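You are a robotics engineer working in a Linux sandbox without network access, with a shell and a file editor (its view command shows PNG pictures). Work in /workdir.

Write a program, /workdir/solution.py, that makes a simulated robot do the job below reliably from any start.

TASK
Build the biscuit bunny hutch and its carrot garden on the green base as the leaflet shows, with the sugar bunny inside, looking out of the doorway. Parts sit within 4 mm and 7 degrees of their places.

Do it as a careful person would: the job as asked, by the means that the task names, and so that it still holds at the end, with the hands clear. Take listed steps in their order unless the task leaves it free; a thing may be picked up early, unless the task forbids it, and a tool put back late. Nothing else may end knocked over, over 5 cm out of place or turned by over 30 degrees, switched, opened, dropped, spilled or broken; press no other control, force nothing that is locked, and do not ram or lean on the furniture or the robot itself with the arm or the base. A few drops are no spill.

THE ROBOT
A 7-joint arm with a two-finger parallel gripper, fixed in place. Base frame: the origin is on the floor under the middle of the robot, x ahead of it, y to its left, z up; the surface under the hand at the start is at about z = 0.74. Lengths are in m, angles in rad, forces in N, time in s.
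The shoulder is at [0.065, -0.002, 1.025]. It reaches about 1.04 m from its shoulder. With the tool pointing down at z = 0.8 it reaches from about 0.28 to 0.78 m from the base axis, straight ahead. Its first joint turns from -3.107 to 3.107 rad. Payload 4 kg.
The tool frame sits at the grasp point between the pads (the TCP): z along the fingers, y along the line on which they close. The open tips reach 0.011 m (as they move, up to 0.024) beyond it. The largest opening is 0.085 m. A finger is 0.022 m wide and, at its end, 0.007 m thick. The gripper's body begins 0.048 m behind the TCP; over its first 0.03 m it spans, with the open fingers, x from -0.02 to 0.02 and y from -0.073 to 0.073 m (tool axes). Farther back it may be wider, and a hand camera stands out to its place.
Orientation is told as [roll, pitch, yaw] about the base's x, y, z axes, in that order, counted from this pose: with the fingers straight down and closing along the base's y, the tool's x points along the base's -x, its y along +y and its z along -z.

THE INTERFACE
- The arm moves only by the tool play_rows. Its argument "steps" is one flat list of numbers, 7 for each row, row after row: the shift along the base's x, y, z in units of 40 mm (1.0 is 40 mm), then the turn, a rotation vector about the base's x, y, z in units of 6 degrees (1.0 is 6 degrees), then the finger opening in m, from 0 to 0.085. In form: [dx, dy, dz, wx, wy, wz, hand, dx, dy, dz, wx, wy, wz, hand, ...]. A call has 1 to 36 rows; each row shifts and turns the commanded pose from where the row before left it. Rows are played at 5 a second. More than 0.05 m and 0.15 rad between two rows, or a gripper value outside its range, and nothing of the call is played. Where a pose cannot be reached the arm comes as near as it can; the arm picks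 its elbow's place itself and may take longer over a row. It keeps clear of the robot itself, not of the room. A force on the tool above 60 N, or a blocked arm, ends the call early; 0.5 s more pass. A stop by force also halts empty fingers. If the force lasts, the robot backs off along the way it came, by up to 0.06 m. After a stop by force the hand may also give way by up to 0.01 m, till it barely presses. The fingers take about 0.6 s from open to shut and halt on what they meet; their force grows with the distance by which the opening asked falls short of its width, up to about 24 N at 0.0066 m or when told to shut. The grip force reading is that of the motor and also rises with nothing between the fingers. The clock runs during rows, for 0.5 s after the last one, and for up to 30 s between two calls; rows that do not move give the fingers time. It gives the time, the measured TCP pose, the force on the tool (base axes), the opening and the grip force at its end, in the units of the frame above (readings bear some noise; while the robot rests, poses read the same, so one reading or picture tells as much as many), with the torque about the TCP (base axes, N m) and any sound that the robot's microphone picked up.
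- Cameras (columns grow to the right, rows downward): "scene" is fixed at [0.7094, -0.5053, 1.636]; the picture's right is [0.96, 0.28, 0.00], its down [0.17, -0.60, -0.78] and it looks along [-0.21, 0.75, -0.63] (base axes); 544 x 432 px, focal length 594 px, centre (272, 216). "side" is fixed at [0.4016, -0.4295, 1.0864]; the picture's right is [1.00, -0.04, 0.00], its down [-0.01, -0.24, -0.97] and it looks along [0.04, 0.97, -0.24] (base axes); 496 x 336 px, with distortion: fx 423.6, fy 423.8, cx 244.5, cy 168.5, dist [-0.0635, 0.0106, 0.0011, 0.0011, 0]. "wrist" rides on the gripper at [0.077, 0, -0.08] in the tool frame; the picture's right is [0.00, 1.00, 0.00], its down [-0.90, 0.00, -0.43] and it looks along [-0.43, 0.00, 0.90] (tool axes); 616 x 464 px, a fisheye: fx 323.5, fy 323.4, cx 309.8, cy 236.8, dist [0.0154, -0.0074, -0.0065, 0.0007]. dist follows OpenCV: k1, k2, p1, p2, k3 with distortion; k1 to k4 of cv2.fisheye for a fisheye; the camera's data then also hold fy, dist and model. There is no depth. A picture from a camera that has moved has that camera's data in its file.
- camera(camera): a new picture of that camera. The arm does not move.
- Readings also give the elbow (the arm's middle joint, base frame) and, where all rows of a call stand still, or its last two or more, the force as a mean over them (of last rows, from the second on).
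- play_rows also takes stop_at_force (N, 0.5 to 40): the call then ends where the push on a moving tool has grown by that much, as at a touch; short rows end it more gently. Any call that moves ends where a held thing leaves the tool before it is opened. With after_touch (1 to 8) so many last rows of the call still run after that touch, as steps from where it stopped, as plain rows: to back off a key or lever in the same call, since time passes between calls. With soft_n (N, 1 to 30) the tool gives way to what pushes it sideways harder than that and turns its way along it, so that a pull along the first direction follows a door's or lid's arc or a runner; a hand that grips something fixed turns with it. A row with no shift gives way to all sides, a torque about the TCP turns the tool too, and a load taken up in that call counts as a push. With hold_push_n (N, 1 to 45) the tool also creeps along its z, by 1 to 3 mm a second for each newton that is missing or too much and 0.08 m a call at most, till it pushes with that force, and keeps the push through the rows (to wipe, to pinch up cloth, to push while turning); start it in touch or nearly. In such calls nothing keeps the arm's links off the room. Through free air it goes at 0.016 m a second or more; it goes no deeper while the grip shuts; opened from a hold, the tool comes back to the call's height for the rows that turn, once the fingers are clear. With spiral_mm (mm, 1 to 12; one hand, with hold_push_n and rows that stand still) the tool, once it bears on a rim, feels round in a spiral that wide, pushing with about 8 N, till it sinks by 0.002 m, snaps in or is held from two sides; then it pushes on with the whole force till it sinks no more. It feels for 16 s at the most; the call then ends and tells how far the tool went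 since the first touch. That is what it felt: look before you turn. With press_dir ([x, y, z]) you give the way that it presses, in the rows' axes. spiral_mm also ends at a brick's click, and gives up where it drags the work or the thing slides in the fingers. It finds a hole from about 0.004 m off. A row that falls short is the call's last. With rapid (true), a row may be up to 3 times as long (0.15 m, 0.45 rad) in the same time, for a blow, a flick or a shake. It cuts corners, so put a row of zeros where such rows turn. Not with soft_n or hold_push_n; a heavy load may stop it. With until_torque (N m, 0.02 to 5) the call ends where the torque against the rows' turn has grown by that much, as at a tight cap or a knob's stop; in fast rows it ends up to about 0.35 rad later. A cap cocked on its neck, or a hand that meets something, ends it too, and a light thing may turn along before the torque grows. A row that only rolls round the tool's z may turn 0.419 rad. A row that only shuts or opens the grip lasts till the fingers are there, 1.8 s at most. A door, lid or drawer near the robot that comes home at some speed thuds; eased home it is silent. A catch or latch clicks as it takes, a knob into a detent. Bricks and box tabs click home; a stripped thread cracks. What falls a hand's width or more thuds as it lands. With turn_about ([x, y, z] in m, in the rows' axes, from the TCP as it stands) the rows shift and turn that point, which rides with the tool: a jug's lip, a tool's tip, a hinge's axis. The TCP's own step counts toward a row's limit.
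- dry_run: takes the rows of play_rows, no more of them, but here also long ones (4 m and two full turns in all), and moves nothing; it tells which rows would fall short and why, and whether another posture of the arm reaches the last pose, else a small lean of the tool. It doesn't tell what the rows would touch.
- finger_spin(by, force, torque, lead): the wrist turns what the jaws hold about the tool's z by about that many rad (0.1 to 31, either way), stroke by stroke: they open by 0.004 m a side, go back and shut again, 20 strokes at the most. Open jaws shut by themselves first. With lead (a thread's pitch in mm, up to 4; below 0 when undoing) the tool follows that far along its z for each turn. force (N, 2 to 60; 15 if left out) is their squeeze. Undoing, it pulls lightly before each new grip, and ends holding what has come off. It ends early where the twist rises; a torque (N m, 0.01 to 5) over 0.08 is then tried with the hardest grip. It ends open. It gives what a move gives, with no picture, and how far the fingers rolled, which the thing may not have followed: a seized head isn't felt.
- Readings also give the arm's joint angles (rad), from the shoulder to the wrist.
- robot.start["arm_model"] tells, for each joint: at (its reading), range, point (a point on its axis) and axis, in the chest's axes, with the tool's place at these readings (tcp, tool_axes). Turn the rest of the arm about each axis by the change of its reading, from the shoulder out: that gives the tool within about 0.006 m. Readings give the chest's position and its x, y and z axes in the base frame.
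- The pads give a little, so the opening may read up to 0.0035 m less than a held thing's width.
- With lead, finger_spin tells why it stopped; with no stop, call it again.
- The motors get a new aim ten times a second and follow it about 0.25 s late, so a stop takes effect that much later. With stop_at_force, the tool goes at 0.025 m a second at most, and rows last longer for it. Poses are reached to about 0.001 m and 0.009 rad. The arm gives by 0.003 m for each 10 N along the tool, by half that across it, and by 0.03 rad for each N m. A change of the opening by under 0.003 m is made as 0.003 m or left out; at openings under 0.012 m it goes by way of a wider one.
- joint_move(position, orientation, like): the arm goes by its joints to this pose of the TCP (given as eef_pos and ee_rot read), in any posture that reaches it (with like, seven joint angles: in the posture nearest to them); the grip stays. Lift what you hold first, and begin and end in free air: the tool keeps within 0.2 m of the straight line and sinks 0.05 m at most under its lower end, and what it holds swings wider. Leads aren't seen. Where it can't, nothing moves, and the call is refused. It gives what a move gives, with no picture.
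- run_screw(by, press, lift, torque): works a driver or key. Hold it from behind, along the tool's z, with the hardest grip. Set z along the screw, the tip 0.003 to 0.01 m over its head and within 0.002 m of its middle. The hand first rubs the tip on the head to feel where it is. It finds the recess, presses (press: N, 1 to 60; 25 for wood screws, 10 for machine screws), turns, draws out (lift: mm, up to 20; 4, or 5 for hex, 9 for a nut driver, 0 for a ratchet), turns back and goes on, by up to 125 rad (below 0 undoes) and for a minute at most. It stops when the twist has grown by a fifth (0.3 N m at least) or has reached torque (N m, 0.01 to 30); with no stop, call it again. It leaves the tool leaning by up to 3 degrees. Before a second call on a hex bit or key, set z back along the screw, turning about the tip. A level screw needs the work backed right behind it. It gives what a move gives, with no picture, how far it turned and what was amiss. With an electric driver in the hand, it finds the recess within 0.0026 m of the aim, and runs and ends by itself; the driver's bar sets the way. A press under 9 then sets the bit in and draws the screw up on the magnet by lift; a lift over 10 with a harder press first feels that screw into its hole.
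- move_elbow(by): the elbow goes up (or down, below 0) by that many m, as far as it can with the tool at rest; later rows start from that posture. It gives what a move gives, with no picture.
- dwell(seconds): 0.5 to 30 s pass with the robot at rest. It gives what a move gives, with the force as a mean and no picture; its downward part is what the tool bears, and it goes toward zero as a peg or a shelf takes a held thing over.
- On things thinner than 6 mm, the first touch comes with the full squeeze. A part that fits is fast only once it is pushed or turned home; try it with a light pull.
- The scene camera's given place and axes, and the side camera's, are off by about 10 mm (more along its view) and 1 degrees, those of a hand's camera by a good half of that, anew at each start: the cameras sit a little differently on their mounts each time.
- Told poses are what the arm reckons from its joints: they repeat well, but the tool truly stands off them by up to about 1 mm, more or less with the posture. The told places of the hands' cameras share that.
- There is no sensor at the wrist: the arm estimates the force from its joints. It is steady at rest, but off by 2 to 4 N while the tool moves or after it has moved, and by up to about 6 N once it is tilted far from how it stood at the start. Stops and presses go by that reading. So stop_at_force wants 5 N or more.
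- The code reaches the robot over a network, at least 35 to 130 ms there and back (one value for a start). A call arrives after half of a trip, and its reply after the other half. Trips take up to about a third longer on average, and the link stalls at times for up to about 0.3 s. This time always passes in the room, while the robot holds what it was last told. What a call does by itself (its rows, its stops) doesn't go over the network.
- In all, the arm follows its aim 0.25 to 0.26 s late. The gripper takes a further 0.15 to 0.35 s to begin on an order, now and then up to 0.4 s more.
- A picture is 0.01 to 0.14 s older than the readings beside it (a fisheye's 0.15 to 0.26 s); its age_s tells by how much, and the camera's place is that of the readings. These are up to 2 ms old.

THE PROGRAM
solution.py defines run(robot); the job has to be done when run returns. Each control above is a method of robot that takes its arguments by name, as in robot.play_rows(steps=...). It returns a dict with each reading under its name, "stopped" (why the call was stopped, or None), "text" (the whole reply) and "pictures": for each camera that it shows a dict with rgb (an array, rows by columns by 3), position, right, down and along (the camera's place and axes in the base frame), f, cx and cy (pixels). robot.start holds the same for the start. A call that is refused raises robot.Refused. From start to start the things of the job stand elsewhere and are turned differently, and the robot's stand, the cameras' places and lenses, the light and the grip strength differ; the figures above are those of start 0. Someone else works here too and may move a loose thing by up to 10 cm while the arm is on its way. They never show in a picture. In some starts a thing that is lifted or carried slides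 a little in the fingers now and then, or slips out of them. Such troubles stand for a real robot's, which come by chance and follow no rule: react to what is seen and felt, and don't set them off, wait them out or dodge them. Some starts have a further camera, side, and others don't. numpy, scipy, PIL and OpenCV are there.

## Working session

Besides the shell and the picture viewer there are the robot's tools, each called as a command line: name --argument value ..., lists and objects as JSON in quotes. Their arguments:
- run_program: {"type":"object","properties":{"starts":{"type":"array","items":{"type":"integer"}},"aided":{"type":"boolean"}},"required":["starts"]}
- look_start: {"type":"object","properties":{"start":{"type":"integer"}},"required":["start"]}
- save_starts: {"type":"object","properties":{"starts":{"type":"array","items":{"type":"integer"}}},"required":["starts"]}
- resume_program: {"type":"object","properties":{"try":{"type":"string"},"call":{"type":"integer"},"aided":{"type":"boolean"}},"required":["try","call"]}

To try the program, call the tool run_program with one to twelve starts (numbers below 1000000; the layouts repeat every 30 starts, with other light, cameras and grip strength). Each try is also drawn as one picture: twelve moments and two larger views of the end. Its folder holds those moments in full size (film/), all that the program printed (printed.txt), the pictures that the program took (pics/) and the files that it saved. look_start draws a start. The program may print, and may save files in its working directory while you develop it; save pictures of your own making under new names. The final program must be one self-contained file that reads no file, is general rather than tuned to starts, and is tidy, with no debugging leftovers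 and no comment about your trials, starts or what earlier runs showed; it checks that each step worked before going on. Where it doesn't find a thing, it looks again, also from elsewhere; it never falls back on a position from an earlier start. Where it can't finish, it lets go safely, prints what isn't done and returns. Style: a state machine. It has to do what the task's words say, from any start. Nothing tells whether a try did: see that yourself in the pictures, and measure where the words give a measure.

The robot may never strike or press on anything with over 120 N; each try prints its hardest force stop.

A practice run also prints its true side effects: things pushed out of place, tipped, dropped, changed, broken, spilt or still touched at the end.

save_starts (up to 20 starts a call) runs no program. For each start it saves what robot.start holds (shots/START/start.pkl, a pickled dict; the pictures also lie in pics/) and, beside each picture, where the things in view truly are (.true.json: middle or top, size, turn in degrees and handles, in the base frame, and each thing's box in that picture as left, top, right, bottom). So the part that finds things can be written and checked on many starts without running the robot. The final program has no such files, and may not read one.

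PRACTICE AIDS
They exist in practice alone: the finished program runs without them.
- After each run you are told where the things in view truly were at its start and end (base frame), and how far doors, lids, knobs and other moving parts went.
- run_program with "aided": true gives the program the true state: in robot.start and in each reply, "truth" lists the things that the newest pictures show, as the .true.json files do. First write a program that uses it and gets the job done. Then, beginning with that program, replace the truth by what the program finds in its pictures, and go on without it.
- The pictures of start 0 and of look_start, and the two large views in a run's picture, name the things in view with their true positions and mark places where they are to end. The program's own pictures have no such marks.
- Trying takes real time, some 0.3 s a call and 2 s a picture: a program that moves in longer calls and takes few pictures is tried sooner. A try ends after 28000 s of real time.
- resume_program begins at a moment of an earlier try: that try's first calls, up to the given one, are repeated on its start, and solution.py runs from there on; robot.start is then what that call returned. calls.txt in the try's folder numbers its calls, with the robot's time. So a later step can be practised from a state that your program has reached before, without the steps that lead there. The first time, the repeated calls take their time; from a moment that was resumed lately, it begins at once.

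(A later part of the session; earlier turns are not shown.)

```bash
cd /workdir && cat src/f_*.py src/g_*.py
```

```text
# ---------------------------------------------------------------------------------------------
# The arm
# ---------------------------------------------------------------------------------------------

SHOULDER = np.array([0.06, 0.0, 1.025])
UPPER_ARM, FOREARM, HAND = 0.4208, 0.3143, 0.3095
NEAREST, FARTHEST = 0.33, 0.729
DOWN = pose(np.diag([-1.0, 1.0, -1.0]))
CAMERA = shift(0.077, 0, -0.08) @ turn(y=-25.4 * DEG) @ turn(z=90 * DEG)


def wrist_of(T):
    return T[:3, 3] - HAND * T[:3, 2]


def posture(T):
    """With the elbow up: the wrist's distance from the shoulder, its bend and its roll."""
    to, axis = wrist_of(T) - SHOULDER, T[:3, 2]
    span, hinge = length(to), unit([-to[1], to[0], 0])
    dip = np.arccos(np.clip((span ** 2 + FOREARM ** 2 - UPPER_ARM ** 2) / (2 * span * FOREARM), -1, 1))
    forearm = carry(turn(*hinge * dip), to / span)
    joint = np.cross(forearm, axis)
    side = 1.0 if joint @ hinge >= 0 else -1.0
    x, y = side * joint @ T[:3, :2]
    return span, side * np.arctan2(length(joint), forearm @ axis), np.arctan2(x, -y)


def reachable(T):
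    span, bend, roll = posture(T)
    return NEAREST - 0.01 < span < FARTHEST + 0.002 and abs(bend) < 2.0 and abs(roll) < 2.85


def within_reach(T, pivot=None):
    """T, leaned about a point (its own origin if none) by as little as brings it within reach."""
    pivot = T[:3, 3] if pivot is None else pivot
    hand, arm = wrist_of(T) - pivot, SHOULDER - pivot
    a, b, span = length(hand), length(arm), length(hand - arm)
    angles = [np.arccos(np.clip((a * a + b * b - s * s) / (2 * a * b), -1, 1))
              for s in (span, np.clip(span, NEAREST, FARTHEST))]
    return turned_about(T, pivot, unit(np.cross(hand, arm)) * (angles[0] - angles[1]))


def leaned(T, pivot, most):
    """T, leaned sideways about a point till it is just within reach; None if that takes too much."""
    angles = np.linspace(-most, most, 81)
    angles = angles[np.argsort(np.abs(angles))]
    turns = angles[:, None] * unit(np.cross(T[:3, 1], UP))
    wrists = pivot + Rotation.from_rotvec(turns).apply(wrist_of(T) - pivot)
    near = np.flatnonzero(np.linalg.norm(wrists - SHOULDER, axis=1) <= FARTHEST)
    return turned_about(T, pivot, turns[near[0]]) if len(near) else None


def raised(T, height):
    return shift(z=height) @ T


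def looking_at(point, ray, bearing, distance):
    """The tool pose, turned toward a bearing, whose camera sees a point along a ray."""
    T = turn(z=bearing) @ DOWN
    T = turn(*rotation_vector(T @ CAMERA @ upright_on(ray @ (T @ CAMERA)[:3, :3]) @ inverse(T @ CAMERA))) @ T
    T[:3, 3] = point - carry(T @ CAMERA, (0, 0, distance))
    return within_reach(T, point)


def ray_toward(bearing, slant):
    """The direction that is slanted from straight down toward a bearing."""
    return np.array([np.sin(slant) * np.cos(bearing), np.sin(slant) * np.sin(bearing), -np.cos(slant)])


def line(A, B, stride, swing=0.12):
    """Poses from A (left out) straight to B, at most a stride and a swing apart."""
    travel, spin = B[:3, 3] - A[:3, 3], rotation_vector(B @ inverse(A))
    n = max(1, int(np.ceil(max(length(travel) / stride, length(spin) / swing))))
    return [pose((turn(*spin * i / n) @ A)[:3, :3], A[:3, 3] + travel * i / n) for i in range(1, n + 1)]


def sweep_to(A, B, roll, stride=0.035):
    """Poses from A to B that turn the wrist, now at this roll, the way that its range allows."""
    leans, yaws, bearings = [], [], []
    for T in (A, B):
        lean = upright_on(-T[:3, 2])
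        leans.append(rotation_vector(lean))
        yaws.append(heading(inverse(lean) @ T @ DOWN))
        bearings.append(np.arctan2(*(wrist_of(T) - SHOULDER)[1::-1]))
    wanted = posture(B)[2] - roll + wrap(bearings[1] - bearings[0])
    spin = wanted + wrap(yaws[1] - yaws[0] - wanted)
    travel = B[:3, 3] - A[:3, 3]
    n = max(1, int(np.ceil(max(length(travel) / stride, (abs(spin) + length(leans[1] - leans[0])) / 0.13))))
    return [shift(*A[:3, 3] + travel * s) @ turn(*leans[0] + (leans[1] - leans[0]) * s)
            @ turn(z=yaws[0] + spin * s) @ DOWN for s in np.arange(1, n + 1) / n]


class Interrupted(Exception):
    """A move ended early."""


class Dropped(Interrupted):
    """What the fingers held has slipped out."""


class Arm:
    """The robot's controls in terms of tool poses."""

    def __init__(self, robot):
        self.robot = robot
        self.read(robot.start)
        self.opening = min(self.gap, WIDE_OPEN)

    def read(self, reply):
        self.T = pose(Rotation.from_euler("xyz", reply["ee_rot"]).as_matrix(), reply["eef_pos"]) @ DOWN
        self.gap, self.grip = reply["finger_gap"], reply["grip_force"]
        self.roll = reply["joint angles"][6]

    def rows(self, poses):
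        rows, last = [], self.T
        for goal in poses:
            for T in line(last, goal, 0.045, 0.145):
                rows.append([*(T[:3, 3] - last[:3, 3]) / 0.04, *rotation_vector(T @ inverse(last)) / (6 * DEG),
                             self.opening])
                last = T
        return np.array(rows)

    def play(self, poses, **options):
        """Goes through the poses; tells why it stopped early, if it did."""
        rows = self.rows(poses)
        for i in range(0, len(rows), 36):
            reply = self.robot.play_rows(steps=rows[i:i + 36].ravel().tolist(), **options)
            self.read(reply)
            if reply["stopped"] and "left the tool" in reply["stopped"]:
                raise Dropped(reply["stopped"])
            if reply["stopped"]:
                return reply["stopped"]
        return None

    def follow(self, poses):
        """Goes through the poses and comes to rest at the last."""
        stopped = self.play([*poses, poses[-1]])
        if stopped or not self.is_at(poses[-1], 6 * MM, 3 * DEG):
            raise Interrupted(stopped or "the arm fell short")

    def is_at(self, T, distance, angle):
        miss = offset(self.T, T)
        return length(miss[:3]) < distance and length(miss[3:]) < angle

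    def settle(self, T, grasp=pose()):
        """Goes straight to a pose nearby, as exactly as the arm can; with a grasp, it minds the held part's foot."""
        foot = inverse(grasp)[:3, 3]
        for _ in range(3):
            if length(carry(T, foot) - carry(self.T, foot)) > 0.35 * MM or not self.is_at(T, MM, 0.3 * DEG):
                self.follow(line(self.T, T, 15 * MM))

    def feel(self, poses, force):
        """Goes slowly through the poses; tells whether a touch ended the move."""
        return bool(self.play(poses, stop_at_force=force))

    def set_opening(self, opening):
        self.opening = float(np.clip(opening, 0, WIDE_OPEN))
        self.play([self.T] * 4)

    def snap(self):
        """A wrist picture, and the fingers as they stand in it."""
        return self.robot.camera(camera="wrist")["pictures"]["wrist"], [(fingers(self.gap), self.T)]


# ---------------------------------------------------------------------------------------------
# The parts, how they are held, and where the leaflet puts them
# ---------------------------------------------------------------------------------------------

class Grasp:
    """A way to hold a part: the tool's pose in the part's frame, the width that the pads meet, and the squeeze."""

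    def __init__(self, T, width, squeeze, cost):
        self.T, self.width, self.squeeze, self.cost = T, width, squeeze, cost


def grasps(point, width, squeeze, bites, pitches, spins=((0, 0),), lying=False):
    """Ways to hold a part (mm, degrees).

    The pads close on a point, from any of the spins about the part's z (each with a cost) and with
    the fingers at any of the pitches. They reach beyond that point by one of the bites: with their
    tips or, on a part that lies, with their lowest corners.
    The opening asked lies under the part's width by the squeeze: brittle parts get little.
    """
    found = []
    for (spin, cost), pitch, bite in itertools.product(spins, pitches, bites):
        cost += abs(abs(pitch) - pitches[0]) / 120 + (bites[0] - bite) / 15 + lying
        aside, angle = 0.0, pitch * DEG
        if lying and pitch % 90:
            bite /= abs(np.sin(angle)) + abs(np.cos(angle))
            aside = (bite - 11) * np.sign(np.sin(2 * angle))
        T = (shift(*np.multiply(point, MM)) @ turn(z=spin * DEG) @ turn(y=angle) @ DOWN
             @ shift(aside * MM, 0, bite * MM - tip_reach(width * MM)))
        found.append(Grasp(T, width * MM, squeeze * MM, cost))
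    return found


HALF, ROUND = range(0, 180, 10), range(0, 360, 15)
LEVEL, SLOTTED = (8, 8, 0.5, 0.2, 0.2, 3), (6, 6, 1, 8, 1, 8)
PITCHES = (0, -10, 10, -20, 20, -30, 30, -40, 40, -50, 50)
LYING_PITCHES = [side * pitch for pitch in (50, 40, 60, 70, 90, 110, 130) for side in (1, -1)]
HALF_TURNS = [pose(), turn(z=np.pi)]
ALL_TURNS = [turn(z=spin * DEG) for spin in ROUND]
PANEL_FALLS = [(90, ROUND)] + [(lean, ROUND, 0, spin) for lean in (75, 55, 35, 10) for spin in (0, 90, 180, 270)]


def panel_kind(name, shape, count, ways, sort=PanelKind):
    return sort(name, shape, count, [(shape.colours[0], None, 0)], [(0, HALF, 10)], SLOTTED, 0.3, 0.28,
                PANEL_FALLS, HALF_TURNS, ways)


def edge_grasps(x, heights, width):
    """Ways to take a panel that lies flat by two edges."""
    return [grasp for z in heights for grasp in grasps((x, 0, z), width, 3, (1.9,), LYING_PITCHES, [(90, 0)], True)]


GABLE_GRASPS = grasps((0, 0, 80), 6.5, 4, (10, 7), PITCHES)
DOORWAY_GABLES = panel_kind("doorway gable", DOORWAY_GABLE, 1,
                            GABLE_GRASPS + edge_grasps(31.25, (32,), 25.5) + edge_grasps(-31.25, (32,), 25.5), DoorwayKind)
WINDOW_GABLES = panel_kind("window gable", WINDOW_GABLE, 1, GABLE_GRASPS)
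WALLS = panel_kind("biscuit wall", WALL, 2, grasps((0, 0, 50), 6.8, 4, (10, 7, 4), PITCHES) + edge_grasps(0, (32, 44), 57.5))
FENCES = panel_kind("sugar fence", FENCE, 3, grasps((0, 0, 27), 7, 4, (7, 4), PITCHES) + edge_grasps(0, (21,), 71.4))
ROOFS = Kind("biscuit roof", ROOF, 2, [("pink", None, 0), ("leaf", [(0, 0, 15)], 0.5)], [(0, HALF)],
             (6, 6, 5, 8, 8, 8), 0.3, 0.13, [(18, ROUND), (0, ROUND, 0, 18), (0, ROUND, 0, 36), (36, ROUND)], HALF_TURNS,
             grasps((0, 0, 15), 14.7, 2.4, (6, 4, 2), PITCHES[:5], [(spin, (spin % 90 > 0) / 5) for spin in ROUND[:12]]))
ROLLS = RollKind("wafer roll", ROLL, 1, [("rings", [(0, 0, z) for z in range(-40, 41, 5)], 0)],
                 [(90, range(0, 180, 6))], (6, 6, 6, 8, 8, 1), 0.15, 0.25, [(78, ROUND), (60, ROUND), (40, ROUND)],
                 [spin @ flip for spin in ALL_TURNS for flip in (pose(), turn(x=np.pi))],
                 grasps((0, 0, 0), 12.4, 0.8, (3, 2), (90, 80, 100, 70, 110)))
CARROTS = Kind("marzipan carrot", CARROT, 4, [("orange", None, 0), ("leaf", [(0, 0, 42)], 0.5)],
               [(0, [0]), (88, ROUND), (60, ROUND)], (5, 5, 3, 1, 1, 0.1), 0.1, 0.25, [(30, ROUND), (115, ROUND)], ALL_TURNS,
               grasps((0, 0, 28), 14.8, 3, (6, 3, 0), PITCHES) + grasps((0, 0, 27), 14.8, 3, (5.5, 4), LYING_PITCHES, lying=True))
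BUNNY_SPINS = [(spin, np.cos(spin * DEG) ** 4 + (spin > 180) / 4) for spin in ROUND]
BUNNIES = BunnyKind("sugar bunny", BUNNY, 1, [("sugar", core(BUNNY, "white") / MM, 0)],
                    [(0, [0]), (90, ROUND), (65, ROUND)], (6, 6, 2, 1, 1, 15), 0.3, 0.13, [(35, ROUND), (110, ROUND)], [pose()],
                    grasps((0, 0, 11), 26.3, 3, (3.5, 2), PITCHES, BUNNY_SPINS)
                    + grasps((0, 0, 12), 26.3, 3, (7,), LYING_PITCHES, BUNNY_SPINS, True))
PANEL_KINDS = [DOORWAY_GABLES, WINDOW_GABLES, WALLS, FENCES]
PART_KINDS = [*PANEL_KINDS, ROOFS, ROLLS, CARROTS, BUNNIES]


def along(outline, height, spacing=15):
    """Points along an open outline at one height."""
    return [(*point, height) for a, b in zip(outline, outline[1:])
            for point in np.linspace(a, b, int(length(np.subtract(b, a)) / spacing) + 1, endpoint=False)]


def rack_kind(name, width, depth, height):
    shape = Shape([Solid(slab(rounded(width, depth, 4), 0, height), "white")], spacing=5 * MM, flat=True)
    inner, outer = (rectangle(0, 0, width + more, depth + more) for more in (-10, 16))
    signs = [("white", along(inner + inner[:1], height), 0), ("wood", along(outer + outer[:1], height), 0.2)]
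    return Kind(name, shape, 1, signs, [(0, range(0, 180, 3))], LEVEL)


TRAY = rack_kind("tray", 270, 104, 5)
FIXTURE_KINDS = [
    Kind("leaflet", LEAFLET, 1, [("white", along([(-204, 4), (204, 4)], 7), 0),
                                 ("wood", along([(-222, 40), (-222, -9), (222, -9), (222, 40)], 0), 0)],
         [(0, range(-12, 13, 2))], LEVEL),
    rack_kind("wall rack", 126, 200, 14), rack_kind("fence rack", 110, 210, 14), TRAY,
    Kind("bottle", BOTTLE, 4, [("sugar", lathe([(12, 68), (0, 88)], 8), 0), ("wood", lathe([(26, 72)], 12), 0.3)],
         [(0, [0])], LEVEL, least=0.17)]


class Part:
    """A part that has been found, and the place that it has been put in, if any."""

    def __init__(self, kind, T):
        self.kind, self.T, self.place, self.views = kind, T, None, []

    @property
    def thing(self):
        return self.kind.shape, self.T

    @property
    def centre(self):
        return self.kind.centre(self.T)

    @property
    def is_askew(self):
        """Whether it lies or leans, or rests on something else."""
        return abs(tilt(self.T) - tilt(self.kind.rests[0][0])) > (3 if self.kind is ROOFS else 12) * DEG


class Place:
    """Where a part goes in the base's frame, and how deep (mm) it sits there in a slot or a hole."""

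    def __init__(self, name, kind, position, depth, rotation=pose()):
        self.name, self.kind, self.depth = name, kind, depth * MM
        self.T = shift(*np.multiply(position, MM)) @ rotation


ACROSS = turn(z=90 * DEG)
STEPS = [
    [Place("the bunny", BUNNIES, (-60, -5, 10), 6)],
    [Place("the window gable", WINDOW_GABLES, (-60, 37, 4), 12)],
    [Place("a side wall", WALLS, (x, 0, 4), 12, ACROSS) for x in (-99, -21)],
    [Place("the doorway gable", DOORWAY_GABLES, (-60, -37, 4), 12)],
    [Place("a roof", ROOFS, (-60 + 24.4 * side, 0, 85.3), 0, turn(y=side * SLOPE)) for side in (-1, 1)],
    [Place("the wafer roll", ROLLS, (-60, 0, 108.8), 0, turn(x=90 * DEG) @ ACROSS)],
    [Place("a carrot", CARROTS, (x, y, 4), 12) for x in (40, 80) for y in (19, -19)],
    [Place("a fence", FENCES, (62, 50, 4), 12), Place("a fence", FENCES, (112, 0, 4), 12, ACROSS),
     Place("a fence", FENCES, (62, -50, 4), 12)],
]
PLACES = [place for step in STEPS for place in step]
ROOF_STEP, FENCE_STEP = STEPS[4], STEPS[7]
ON_HUTCH = STEPS[4] + STEPS[5]


def block(xs, ys, zs, flat=False):
    return Shape([Solid(box(xs, ys, zs), "wood")], spacing=0.1, flat=flat)


IN_PLACE = (2, 2, 1.5, 5, 5, 10) * MM_DEG
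BASE_DRIFT = (1, 1, 0.2, 0.05, 0.05, 0.3) * MM_DEG
NEAR_ENOUGH, TRUE_ENOUGH = 3.2 * MM, 5.5 * DEG
WORK_AREA = (-0.44, -0.28), (0.56, 0.25)
TABLE_TOP = block((-600, 800), (-400, 400), (-100, 0), flat=True)
OUT_OF_BOUNDS = [(block((-700, -455), (-400, 400), (0, 800)), pose()), (block((-600, 800), (255, 500), (0, 800)), pose()),
                 (LEAFLET, shift(0.65, 0.075))]
UNSEEN = [(block((-400, 600), (-260, 250), (0, 100)), pose()), (LEAFLET, shift(-0.05, 0.08)), (LEAFLET, shift(0.07, 0.08))]


class Scene:
    """What is known of the table: the base, the things around it, and the parts."""

    def __init__(self, base):
        self.base, self.fixtures, self.parts = base, [], []

    def things(self, without=None):
        return [(BASE, self.base), *self.fixtures] + [part.thing for part in self.parts if part is not without]

    def on_base(self, things):
        return [(shape, self.base @ T) for shape, T in things]

    def obstacles(self, without=None):
        """All that the hand keeps clear of; before the first survey, all room that things may take up."""
        unseen = [] if self.fixtures else UNSEEN
        return self.things(without) + self.on_base([(TABLE_TOP, pose()), *OUT_OF_BOUNDS, *unseen])

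    def part_at(self, place):
        return next((part for part in self.parts if part.place is place), None)

    def goal(self, place):
        """The pose for a place. What lies on the hutch goes by where the gables stand in their slots."""
        gables = [self.part_at(step[0]) for step in (STEPS[1], STEPS[3])]
        if place not in ON_HUTCH or None in gables:
            return self.base @ place.T
        back, front = (carry(inverse(self.base @ gable.place.T) @ gable.T, (0, 0, 0.07))[0] for gable in gables)
        ridge = (-60 * MM, 0, 0)
        return self.base @ shift((back + front) / 2) @ turned_about(place.T, ridge, UP * (front - back) / (74 * MM))

    def is_in_place(self, part, place):
        """Whether a part is in a place, well within what the task allows."""
        goal, kind = self.base @ place.T, part.kind
        misses = [inverse(goal @ twin) @ part.T for twin in kind.twins]
        angle = min(tilt(miss) if kind.is_round else length(rotation_vector(miss)) for miss in misses)
        _off(self, part, place, goal, angle)  #DEV
        return length(part.centre - kind.centre(goal)) < NEAR_ENOUGH and angle < TRUE_ENOUGH

    def confirm(self, part, play=None):
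        """Fits a part to its views; tells whether they, and the last one above all, show it there."""
        kind, others = part.kind, self.things(part)
        T, share = part.T, 0.0
        for start in kind.variants(part.T):
            if share < CLEARLY * kind.least:
                T, share = max((T, share), kind.refine(start, part.views, others, play), key=lambda found: found[1])
        last = agreement(kind.shape, T, part.views[-1:], others)[0]
        _confirmed(self, part, T, share, last)  #DEV
        seen = min(share, 1.5 * last) > kind.least * (1 if part.place is None else 0.7)
        if seen:
            part.T = T
        return seen

    def doubtful(self, views):
        """The parts that these views should show in their places, and don't."""
        doubts = []
        for part in self.parts:
            if part.place is not None and agreement(*part.thing, views, self.things(part))[1] > 200:
                part.views = sorted(views, key=lambda view: agreement(*part.thing, [view], self.things(part))[1])[-4:]
                if not (self.confirm(part, IN_PLACE) and self.is_in_place(part, part.place)):
                    doubts.append(part)
        return doubts

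    def move_base(self, base):
        for part in self.parts:
            if part.place is not None:
                part.T = base @ inverse(self.base) @ part.T
        self.base = base

    def confirm_base(self, views, load=None):
        """Fits the base to fresh views; tells whether they show it where it was."""
        others = self.things(load)[1:]
        base = fit(BASE, self.base, views, BASE_DRIFT, others, (6, 4, 3, 2))
        share = agreement(BASE, base, views, others)
        _note("   base %.2f %d" % share, _r(offset(self.base, base)))  #DEV
        if share[0] > 0.2:
            self.move_base(base)
        return share[0] > 0.2

    def find_base_again(self, views):
        """Follows the base if it has been moved."""
        if not self.confirm_base(views):
            base = max((spot_base(view, self.base[:3, 3], 0.3, 3 * MM) for view in views[:4]), key=lambda found: found[0])[1]
            self.move_base(fit(BASE, base, views, LEVEL * MM_DEG, reaches=(16, 16, 10, 6, 4, 3, 2)))

    def take_stock(self, views, load=None):
        """Finds the fixtures and the loose parts anew."""
        volume = Volume(self.base, *WORK_AREA, views)
        loose = [part for part in self.parts if part.place is None and part is not load]
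        self.fixtures, self.parts = [], [part for part in self.parts if part not in loose]
        for kind in FIXTURE_KINDS:
            self.fixtures += [(kind.shape, T) for T in recognise(volume, kind, kind.count, views, self.things(load))]
        for kind in PART_KINDS:
            count = kind.count - sum(part.kind is kind for part in self.parts)
            if count:
                crowd = self.on_base(OUT_OF_BOUNDS)
                if kind is BUNNIES:
                    crowd += [part.thing for part in self.parts if part.kind in PANEL_KINDS and part.place is None]
                hints = [self.goal(place) for place in PLACES if place.kind is kind and not self.part_at(place)]
                hints += [part.T for part in loose if part.kind is kind]
                found = recognise(volume, kind, count, views, self.things(load), crowd, hints)
                self.parts += [Part(kind, T) for T in found]
```

```bash
cd /workdir && cat src/h_*.py src/i_*.py
```

```text
# ---------------------------------------------------------------------------------------------
# Planning: grasps, ways and points of view
# ---------------------------------------------------------------------------------------------

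APPROACH_ROOM, RELEASE_ROOM, SLACK = 13 * MM, 8 * MM, 5.5 * MM
FAIR_COST, STAGE_COST = 6.0, 4.0


def strain(T):
    """A cost for how awkwardly the arm holds a pose."""
    span, bend, roll = posture(T)
    slant = np.pi - tilt(T)
    return (slant / 2 + slant ** 2 + 2 * max(0, abs(roll) - 2.4) + 4 * max(0, 0.25 - abs(bend))
            + 15 * max(0, span - 0.715, 0.35 - span))


class Stance:
    """How the hand stands at a part that has pose T; its cost is inf if it can't.

    held: the tool while it holds the part. At the end of the arm's reach it leans about the part's foot.
    loose: the tool with the part free between the fingers; it leans about the finger tips instead.
    clear: the tool drawn back till the tips are past the part.
    """

    def __init__(self, kind, T, grasp, room, cost=0.0):
        self.kind, self.T, self.grasp, self.opening, self.cost = kind, T, grasp, grasp.width + room, np.inf
        self.held = self.loose = ideal = T @ grasp.T
        if ideal[2, 2] > -0.45 or self.opening > WIDE_OPEN:
            return
        tips = carry(ideal, (0, 0, tip_reach(grasp.width)))
        if not reachable(ideal):
            self.held, self.loose = leaned(ideal, T[:3, 3], 10 * DEG), leaned(ideal, tips, 13 * DEG)
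            if self.held is None or self.loose is None or not reachable(self.held):
                return
        back = ((tips - carry(T, kind.shape.corners)) @ ideal[:3, 2]).max() + 15 * MM
        self.clear = within_reach(self.loose @ shift(z=-np.clip(back, 45 * MM, 65 * MM)))
        self.lean = 0.0 if self.held is ideal else length(offset(ideal, self.held)[3:])
        if reachable(self.clear):
            self.cost = cost + strain(self.held) + 9 * self.lean

    def moved(self, move):
        """The same stance after a small move of the part."""
        stance = Stance(self.kind, move @ self.T, self.grasp, self.opening - self.grasp.width)
        if stance.cost == np.inf:
            raise Interrupted("the part is out of reach")
        return stance

    def lifted(self, height):
        """The tool with the part raised straight up."""
        return within_reach(raised(self.held, height), self.T[:3, 3] + height * UP)

    def crowding(self, obstacles):
        """A cost for how near the hand comes to other things; inf if it would touch one."""
        poses = [self.loose, *line(self.loose, self.clear, 25 * MM), self.lifted(20 * MM)]
        ground, others = ([thing for thing in obstacles if thing[0].flat == flat] for flat in (True, False))
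        jaws = [(fingers(self.grasp.width), self.held)] + [(fingers(self.opening), T) for T in poses]
        cost = 0.0
        for bodies, things, least, ample in (
                (jaws, ground, 0.4 * MM, 3 * MM), (jaws, others, 0.7 * MM, 8 * MM),
                ([(WRIST, T) for T in poses], obstacles + [(self.kind.shape, self.T)], 6 * MM, 20 * MM)):
            gap = clearance(bodies, things, ample)
            if gap < least:
                return np.inf
            cost += (ample / gap - 1) / 3
        return cost


@lru_cache(maxsize=None)
def fits_around(kind, grasp, room):
    """Whether the hand, opened by so much more than a grasp takes, keeps clear of the part itself."""
    return clearance([(fingers(grasp.width + room), grasp.T)], [(kind.shape, pose())], 2 * MM) > 1.2 * MM


class Stop:
    """Where a part rests, now or in a place that it may go to, and the stances that the hand can take there."""

    def __init__(self, scene, part, place=None):
        self.kind, self.place, self.obstacles = part.kind, place, scene.obstacles(part)
        self.options, self.best = {}, {}
        T = part.T if place is None else scene.goal(place)
        if self.kind.is_round and tilt(T) > 10 * DEG:
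            T = T @ turn(z=np.arctan2(T[2, 1], T[2, 0]))
        # Where the fingers need the room, a small part is let go a little high.
        drops = (0, 2, 4) if place in PLACES and self.kind in (BUNNIES, CARROTS) else (0,)
        self.poses = [(drop / 5, raised(T, drop * MM) @ twin) for drop in drops for twin in self.kind.twins]
        self.rooms = [(0, APPROACH_ROOM), (1 / 3, RELEASE_ROOM)] if place is None else [(0, RELEASE_ROOM)]

    def within_reach(self, grasp):
        """The stances with a grasp that the arm can reach, the cheapest first."""
        if grasp not in self.options:
            stances = [Stance(self.kind, T, grasp, room, cost + more) for cost, T in self.poses
                       if T[2, :3] @ grasp.T[:3, 2] < -0.45 for more, room in self.rooms]
            self.options[grasp] = sorted((s for s in stances if s.cost < np.inf), key=lambda stance: stance.cost)
        return self.options[grasp]

    def stance(self, grasp):
        """The best of them that keeps clear of everything, and its cost."""
        if grasp not in self.best:
            best = None, np.inf
            for stance in self.within_reach(grasp):
                if stance.cost < best[1] and fits_around(self.kind, grasp, stance.opening - grasp.width):
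                    best = min(best, (stance, stance.cost + stance.crowding(self.obstacles)), key=lambda entry: entry[1])
            self.best[grasp] = best
        return self.best[grasp]


def link(start, end, limit=np.inf):
    """The best stance for taking a part from one stop to another, and the whole cost; None if none is under the limit."""
    best = None
    for grasp in start.kind.grasps:
        if grasp.cost < limit and start.within_reach(grasp) and end.within_reach(grasp):
            if grasp.cost + start.within_reach(grasp)[0].cost + end.within_reach(grasp)[0].cost < limit:
                stance, cost = start.stance(grasp)
                if grasp.cost + cost < limit and grasp.cost + cost + end.stance(grasp)[1] < limit:
                    best, limit = stance, grasp.cost + cost + end.stance(grasp)[1]
    return best, limit


def free_spots(scene, part, count=3):
    """Points on the table or the tray, in the base's frame, that have the most room around them."""
    things = [(shape, inverse(scene.base) @ T) for shape, T in scene.things(part)]
    points = np.array([(u, v, 0) for u in np.arange(-0.33, 0.43, 0.015) for v in np.arange(-0.2, 0.06, 0.015)])
    room = np.full(len(points), 0.1)
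    for shape, T in things:
        if shape is TRAY.shape:
            beyond = (np.abs(carry(inverse(T), points)) - shape.high)[:, :2].max(1)
            points[beyond < 0, 2] = shape.high[2]
            room = np.minimum(room, 3 * (np.abs(beyond) - part.kind.shape.radius) + 0.04)
        else:
            corners = carry(T, shape.corners)[:, :2]
            sides = ConvexHull(corners).equations
            room = np.minimum(room, (points[:, :2] @ sides[:, :2].T + sides[:, 2]).max(1))
    merit = room - np.abs(np.linalg.norm(carry(scene.base, points)[:, :2], axis=1) - 0.55) / 4
    spots = []
    for i in np.argsort(-merit):
        if len(spots) < count and room[i] > part.kind.shape.radius + 6 * MM:
            if all(length(points[i] - spot) > 0.08 for spot in spots):
                spots.append(points[i])
    return spots


def stages(scene, part):
    """Stops at which a part may be set down on its way, to be taken up with another grasp."""
    kind = part.kind
    places = [Place("a slot", kind, slot.T[:3, 3] / MM, 12, pose(slot.T[:3, :3]))
              for slot in FENCE_STEP if kind in (WALLS, FENCES) and not scene.part_at(slot)]
    upper_side = 90 * DEG if kind in PANEL_KINDS else np.arctan2(part.T[2, 1], part.T[2, 0])
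    lying = turn(y=-90 * DEG) @ turn(z=-upper_side)
    for spot in free_spots(scene, part):
        for rest in {ROOFS: [pose()], BUNNIES: [pose(), lying]}.get(kind, [lying]):
            rest = shift(*-carry(rest, kind.shape.middle)[:2], -carry(rest, kind.shape.corners)[:, 2].min()) @ rest
            places += [Place("a free spot", kind, spot / MM, 0, turn(z=yaw * DEG) @ rest) for yaw in range(0, 360, 45)]
    return [Stop(scene, part, place) for place in places]


def plan_route(scene, part, place):
    """The stance for taking up a part and where to put it: in its place, or else at a stage on the way there.

    With no place given any stage will do. Both are None if there is no route.
    """
    start = Stop(scene, part)
    goal = place and Stop(scene, part, place)
    stance, cost = link(start, goal) if goal else (None, np.inf)
    best = (stance, place) if stance else (None, None)
    if cost < FAIR_COST:
        return best
    others = stages(scene, part)
    rest = {stop: STAGE_COST + (link(stop, goal, cost - STAGE_COST)[1] if goal else 0) for stop in others}
    for _ in range(2):
        for stop in sorted(others, key=rest.get):
            if rest[stop] < cost:
                stance, first = link(start, stop, cost - rest[stop])
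                if stance:
                    best, cost = (stance, stop.place), first + rest[stop]
        if cost < np.inf:
            break
        onward = sorted((stop for stop in others if rest[stop] < np.inf), key=rest.get)[:4]
        rest = {stop: min((STAGE_COST + link(stop, then)[1] + rest[then] for then in onward), default=np.inf)
                for stop in others}
    return best


def plan_way(start, roll, goal, shapes, obstacles):
    """Poses from start to goal along which the shapes (each with its pose on the tool) keep clear."""
    def gap(poses):
        return clearance([(shape, T @ mount) for T in poses for shape, mount in shapes], obstacles, 0.02)

    ample = min(0.018, gap([start]) - MM, gap([goal]) - MM)
    top, best = max(start[2, 3], goal[2, 3]), (0.0, None)
    for rise, inward in itertools.product((0, 0.03, 0.06, 0.1, 0.15, 0.2), (0, 0.07)):
        A, B = (within_reach(shift(*-inward * unit([*T[:2, 3], 0]) + UP * (top + rise - T[2, 3])) @ T) for T in (start, goal))
        up, down = line(start, A, 0.025), line(B, goal, 0.025)
        across = [within_reach(T) for T in sweep_to(A, B, roll)]
        way = up + across + down
        if all(abs(posture(T)[1]) < 2.05 for T in way):
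            halves = [line(P, Q, 0.015, 0.07) for P, Q in zip(way, way[1:])]
            room = min(gap(across) - 0.018, gap(itertools.chain(*halves)) - ample)
            if room >= 0:
                return way
            best = max(best, (gap(itertools.chain(*halves)), way), key=lambda entry: entry[0])
    return best[1]


def has_room(scene, T):
    """Whether the arm can bring the open hand to a pose, well clear of everything."""
    return reachable(T) and clearance([(fingers(WIDE_OPEN), T), (WRIST, T)], scene.obstacles(), 0.02) > 0.018


def plan_overview(scene, point, bearing, slant, distance):
    """A tool pose that sees a point toward a bearing, from at least a distance; None if there is none."""
    poses = (looking_at(point, ray_toward(bearing, slant), bearing, distance + more) for more in np.arange(0, 0.16, 0.03))
    return next((T for T in poses if has_room(scene, T)), None)


def plan_view(scene, point, bearings, roll, nearest=0.17):
    """A tool pose that sees a point closely, looking toward about one of the bearings; None if there is none."""
    options = []
    for bearing, turned, slant, more, facing in itertools.product(
            bearings, (0, -25, 25), (40, 25), (0, 0.05, 0.11), range(0, 360, 30)):
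        ray = ray_toward(bearing + turned * DEG, slant * DEG)
        T = looking_at(point, ray, bearing + facing * DEG, nearest + more)
        bent = np.arccos(min(1, (T @ CAMERA)[:3, 2] @ ray))
        cost = strain(T) + abs(posture(T)[2] - roll) / 6 + abs(turned) / 60 + (40 - slant) / 40 + 6 * more + 2 * bent
        options.append((cost, T))
    return next((T for _, T in sorted(options, key=lambda option: option[0])
                 if has_room(scene, T) and not hidden((T @ CAMERA)[:3, 3], point[None], scene.fixtures).any()), None)


# ---------------------------------------------------------------------------------------------
# The job
# ---------------------------------------------------------------------------------------------

# The points of the table (mm from the base) that a survey looks at, with the camera's bearing, slant and distance
OVERVIEWS = [(40, -60, 0, 25, 330), (-160, -70, 0, 25, 330), (-20, 0, 0, 10, 200), (300, -70, 0, 25, 330),
             (320, -40, -90, 15, 330), (120, -150, -90, 20, 330), (30, 0, -90, 0, 220), (-200, -120, -90, 15, 330),
             (-230, -70, 180, 25, 330), (0, 0, 180, 35, 220), (0, -100, 180, 25, 330), (270, -70, 180, 25, 330)]
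WALL_RACK_SPOT = (-0.235, -0.03, 0.04)
IN_HAND = (2, 0.4, 3, 0.5, 5, 0.5) * MM_DEG
IN_PLACE = (2, 2, 1.5, 5, 5, 10) * MM_DEG
TOUCH = 7
PATIENCE = 5


class Job:
    """The state machine. Each state is a method that does its work and returns the next state."""

    def __init__(self, robot):
        self.robot, self.arm = robot, Arm(robot)
        self.scene = self.white = self.mount = None
        self.part = self.place = self.stance = self.grasp = None
        self.setbacks = self.misses = 0
        self.reviewed = False

    def run(self):
        state = self.find_base
        while state is not None:
            _state(self, state)  #DEV
            try:
                state = state()
            except (Interrupted, self.robot.Refused) as trouble:
                if isinstance(trouble, Dropped):
                    self.lose()
                state = self.setback(trouble, self.recover)

    def setback(self, reason, state):
        """Counts something that went wrong, and passes on to a state while patience lasts."""
        _note("   SETBACK", str(reason)[:120])  #DEV
        self.setbacks += 1
        if self.setbacks <= PATIENCE:
            return state
        return self.give_up if self.setbacks <= PATIENCE + 3 else self.report

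    # ---- Moving and looking

    def go(self, goal, opening=None):
        """Goes to a pose by a clear way. The fingers narrow before they set out, and widen once there."""
        arm = self.arm
        if opening is not None and opening < arm.opening:
            arm.set_opening(opening)
        shapes = [(fingers(max(arm.opening, arm.gap)), pose()), (WRIST, pose())]
        if self.grasp is not None:
            shapes.append((self.part.kind.shape, inverse(self.grasp)))
        way = plan_way(arm.T, arm.roll, goal, shapes, self.scene.obstacles(self.load))
        if way is None:
            raise Interrupted("there is no clear way")
        arm.follow(way)
        if opening is not None and opening > arm.opening:
            arm.set_opening(opening)

    @property
    def load(self):
        """The part in the fingers, if any."""
        return None if self.grasp is None else self.part

    def look(self):
        """A view from where the hand is. It also follows a held part as it slides in the fingers."""
        picture, hand = self.arm.snap()
        view = View(picture, self.white, hand)
        if self.mount is not None:
            view.T = view.told @ self.mount
        if self.load:
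            self.follow_slide(view)
            view.hand.append(self.part.thing)
        _seen(self, view)  #DEV
        return view

    def follow_slide(self, view):
        kind, tool = self.part.kind, self.arm.T
        expected = tool @ inverse(self.grasp)
        pads = tool @ shift(z=tip_reach(kind.grip.width) - 5 * MM)
        found = fit(kind.shape, expected, [view], IN_HAND, reaches=(14, 10, 6, 4, 3, 2), pivot=pads)
        before, after = (agreement(kind.shape, T, [view])[0] for T in (expected, found))
        self.part.T = expected
        _note("   hand %.2f %.2f" % (before, after), _r(offset(pads, found @ inverse(expected) @ pads)))  #DEV
        self.grasp = inverse(self.part.T) @ tool

    def look_from(self, poses):
        """The views from those of the poses that exist."""
        views = []
        for T in poses:
            if T is not None:
                self.go(T, None if self.load else WIDE_OPEN)
                views.append(self.look())
        return views

    def look_closely(self, point, bearings, nearest=0.17):
        """Views of a point, one for each group of bearings that will do."""
        return self.look_from(plan_view(self.scene, point, group, self.arm.roll, nearest) for group in bearings)

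    def side_bearings(self, stance):
        across = np.arctan2(*stance.held[1::-1, 1])
        return [(across, across + np.pi)]

    # ---- Finding things

    def find_base(self):
        """Gets a rough place from the fixed camera, or else from above, and makes sure of it from close by."""
        middle = np.array([0.4, 0.1])
        view = View(self.robot.camera(camera="scene")["pictures"]["scene"])
        score, base = spot_base(view, middle, 0.75, 5 * MM)
        if score < 0.2 or self.setbacks % 2:
            bearing = (0.8, 0.1, 1.4, -0.6)[self.setbacks // 2 % 4]
            high = turn(z=bearing) @ shift(0.42, 0, TABLE + 0.42) @ DOWN
            self.arm.follow([within_reach(T) for T in sweep_to(self.arm.T, high, self.arm.roll)])
            score, base = spot_base(self.look(), middle, 0.75, 5 * MM)
        if score > 0.2:
            self.scene = Scene(base)
            for view in self.look_from(self.overviews(OVERVIEWS[:1])):
                score, base = spot_base(view, base[:3, 3], 0.25, 3 * MM)
                if score > 0.3:
                    self.scene = Scene(base)
                    return self.survey
        return self.setback("the base is not to be seen", self.find_base)

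    def overviews(self, spots):
        """Poses that look at spots of the table; each setback shifts them a little, for a fresh look."""
        base, aside = self.scene.base, 0.02 * min(self.setbacks, 1) * ray_toward(2.4 * self.setbacks, np.pi / 2)
        return [plan_overview(self.scene, carry(base, (u * MM, v * MM, 16 * MM)) + aside, heading(base) + bearing * DEG,
                              slant * DEG, distance * MM) for u, v, bearing, slant, distance in spots]

    def survey(self):
        """Looks over the whole table and finds all that is on it."""
        scene = self.scene
        views = self.look_from(self.overviews(OVERVIEWS))
        views += self.look_closely(carry(scene.base, WALL_RACK_SPOT), [(heading(scene.base) + np.pi / 2,)], 0.26)
        if self.mount is None:
            self.white = np.median([view.white for view in views], 0)
            for view in views:
                view.balance(self.white)
            scene.base, self.mount = calibrate(scene.base, views)
        else:
            scene.find_base_again(views)
        scene.take_stock(views, self.load)
        _stock(self, views)  #DEV
        return self.carry_over if self.load else self.choose

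    def choose(self):
        """Picks the next place in the leaflet's order, and the part for it."""
        scene = self.scene
        step = next((step for step in STEPS if not all(map(scene.part_at, step))), None)
        if step is None or (step is ROOF_STEP and not any(map(scene.part_at, step))):
            if not self.reviewed:
                return self.review
            if step is None:
                return self.leave
        parts = [part for part in scene.parts if part.kind is step[0].kind and part.place is None]
        if not parts:
            return self.setback(f"no {step[0].kind.name} is to be seen", self.survey)
        best, limit = None, np.inf
        for (rank, place), part in itertools.product(enumerate(step), parts):
            there = length(part.centre - part.kind.centre(scene.goal(place))) < 8 * MM
            bias = rank / 2 - 5 * part.is_askew - 10 * there
            plan = scene.part_at(place) is None and plan_transfer(scene, part, place, limit - bias)
            if plan:
                best, limit = (part, place, plan[1]), plan[0] + bias
        self.part, self.place, self.stance = best or (parts[0], next(p for p in step if not scene.part_at(p)), None)
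        return self.locate

    def locate(self):
        """Looks at the part from close by, from all round if it has to be seen in full."""
        part, scene = self.part, self.scene
        if part.kind is BUNNIES or part.is_askew or self.stance is None:
            bearings = [(heading(scene.base) + angle * DEG,) for angle in (90, -30, 210)]
        else:
            bearings = self.side_bearings(self.stance)
        part.views = self.look_closely(part.centre, bearings)
        if not scene.confirm(part):
            return self.setback(f"the {part.kind.name} is not where it was", self.survey)
        if scene.is_in_place(part, self.place):
            part.place = self.place
            return self.choose
        return self.approach

    def approach(self):
        """Brings the fingers over the part and looks at it once more."""
        part, scene = self.part, self.scene
        plan = plan_transfer(scene, part, self.place)
        if plan is None:
            return self.setback(f"the {part.kind.name} cannot be taken", self.survey)
        self.stance = plan[1]
        _plan(plan)  #DEV
        self.go(self.stance.clear, self.stance.opening)
        part.views.append(self.look())
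        before = part.T
        if not scene.confirm(part):
            return self.setback(f"the {part.kind.name} has moved", self.survey)
        self.stance = self.stance.corrected(part.T @ inverse(before), self.stance.grasp)
        if self.stance.crowding(self.stance.opening, scene.obstacles(part)) == np.inf:
            return self.setback("the fingers have no room", self.approach)
        return self.pick

    # ---- Handling parts

    def holds(self):
        """Whether the fingers have stopped on the part. Under the lightest squeeze that doesn't show."""
        grip = self.part.kind.grip
        return self.arm.opening + min(grip.squeeze - 1.8 * MM, 0.6 * MM) < self.arm.gap < grip.width + 3 * MM

    def lose(self):
        """Forgets the part that was held; it has to be found anew."""
        if self.load:
            self.scene.parts.remove(self.part)
        self.grasp = None

    def pick(self):
        arm, stance, grip = self.arm, self.stance, self.part.kind.grip
        arm.settle(stance.clear)
        if arm.feel(line(stance.clear, stance.loose, 6 * MM), TOUCH + 1):
            arm.follow(line(arm.T, stance.clear, 10 * MM))
            return self.setback("the fingers met something", self.locate)
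        arm.settle(stance.loose)
        if stance.lean:
            arm.set_opening(grip.width + SLACK)
            arm.settle(stance.held)
        arm.set_opening(grip.width - grip.squeeze)
        _note("   gap %.1f grip %.1f" % (arm.gap / MM, arm.grip))  #DEV
        if not self.holds():
            self.let_go()
            return self.setback("the fingers did not get the part", self.survey)
        self.grasp, self.part.place, self.misses = stance.grasp, None, 0
        self.look()  #DEV
        arm.follow(line(arm.T, stance.lifted(30 * MM), 5 * MM))
        self.look()  #DEV
        return self.carry_over

    def carry_over(self):
        """Takes the part over its place, and sees how the two stand to each other."""
        scene, part, place = self.scene, self.part, self.place
        self.stance = put_stance(scene, part, place, self.grasp)
        if self.stance is None:
            return self.setback("the part cannot be put in as it is held", self.give_up)
        self.go(self.stance.lifted(place.depth + 20 * MM))
        if not self.holds():
            return self.setback("the part is lost", self.recover)
        before = scene.base
        if not scene.confirm_base([self.look()], part):
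            return self.setback("the base has moved", self.survey)
        self.stance = self.stance.corrected(scene.base @ inverse(before), self.grasp)
        return self.put

    def put(self):
        """Lowers the part by feel, and lets go only if it went all the way in."""
        arm, stance, place = self.arm, self.stance, self.place
        aside = shift(*1.2 * MM * min(self.misses, 1) * ray_toward(2.4 * self.misses, np.pi / 2))
        entry = aside @ stance.lifted(place.depth + 4 * MM)
        arm.follow(line(arm.T, entry, 6 * MM))
        arm.settle(entry, stance.grasp)
        touched = arm.feel(line(entry, aside @ raised(stance.held, -MM), 3 * MM), TOUCH)
        short = arm.T[2, 3] - stance.held[2, 3]
        _note("   put", touched, _r(np.r_[arm.T[:3, 3] - stance.held[:3, 3], 0, 0, 0])[:3])  #DEV
        if touched and short > max(place.depth / 2, 2.5 * MM):
            self.misses += 1
            arm.follow(line(arm.T, stance.lifted(place.depth + 20 * MM), 6 * MM))
            return self.setback("the part did not go in", self.carry_over)
        self.look()  #DEV
        self.part.T = raised(stance.T, self.scene.goal(place)[2, 3] - stance.T[2, 3])
        self.part.place, self.reviewed = place, False
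        self.let_go()
        return self.check

    def let_go(self):
        """Opens the fingers and draws them back, the way that they would come."""
        arm, stance = self.arm, self.stance
        here = arm.T @ inverse(stance.held)
        self.grasp = None
        arm.set_opening(stance.kind.grip.width + SLACK)
        if stance.lean:
            arm.settle(here @ stance.loose)
        arm.set_opening(stance.opening)
        arm.follow(line(arm.T, within_reach(here @ stance.clear), 8 * MM))

    def check(self):
        """Makes sure that the part stands in its place."""
        part, scene = self.part, self.scene
        part.views = [self.look()]
        if part.kind is BUNNIES:
            part.views += self.look_closely(part.centre, [(heading(scene.base) + np.pi / 2,)])
        elif not self.place.depth:
            part.views += self.look_closely(part.centre, self.side_bearings(self.stance))
        if not scene.confirm(part, IN_PLACE):
            part.place = None
            return self.setback(f"{self.place.name} is not to be seen in its place", self.survey)
        if not scene.is_in_place(part, self.place):
            part.place = None
            return self.setback(f"{self.place.name} is off its place", self.choose)
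        return self.choose

    def review(self):
        """Looks all round what has been built, before the roof closes it in and when it is finished."""
        scene = self.scene
        views = self.look_closely(carry(scene.base, (0, 0, 0.05)),
                                  [(heading(scene.base) + angle * DEG,) for angle in (90, 10, 170)], 0.22)
        if not scene.confirm_base(views):
            return self.setback("the base has moved", self.survey)
        self.reviewed = True
        for part in scene.parts:
            if part.place is not None:
                part.views = views
                scene.confirm(part, IN_PLACE)
                scene.is_in_place(part, part.place)
        return self.choose

    # ---- Endings

    def recover(self):
        """After a move that ended early: backs off upward, and takes the job up again."""
        arm = self.arm
        if self.load and not self.holds():
            self.lose()
        if not self.load and arm.gap > arm.opening + 0.6 * MM:
            arm.set_opening(arm.gap + RELEASE_ROOM)
        arm.feel(line(arm.T, within_reach(raised(arm.T, 0.04)), 5 * MM), 2 * TOUCH)
        if self.mount is None:
            return self.find_base
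        return self.carry_over if self.load else self.survey

    def give_up(self):
        return self.leave

    def leave(self):
        """Takes the hand well away from the work."""
        if self.scene is not None:
            self.go(within_reach(shift(*carry(self.scene.base, (0, -0.2, 0.26))) @ turn(z=heading(self.arm.T @ DOWN)) @ DOWN))
        return self.report

    def report(self):
        missing = [place.name for place in PLACES if self.scene is None or self.scene.part_at(place) is None]
        print("Not in place: " + ", ".join(missing) if missing else "The hutch and its garden are built.")


def run(robot):
    Job(robot).run()
```

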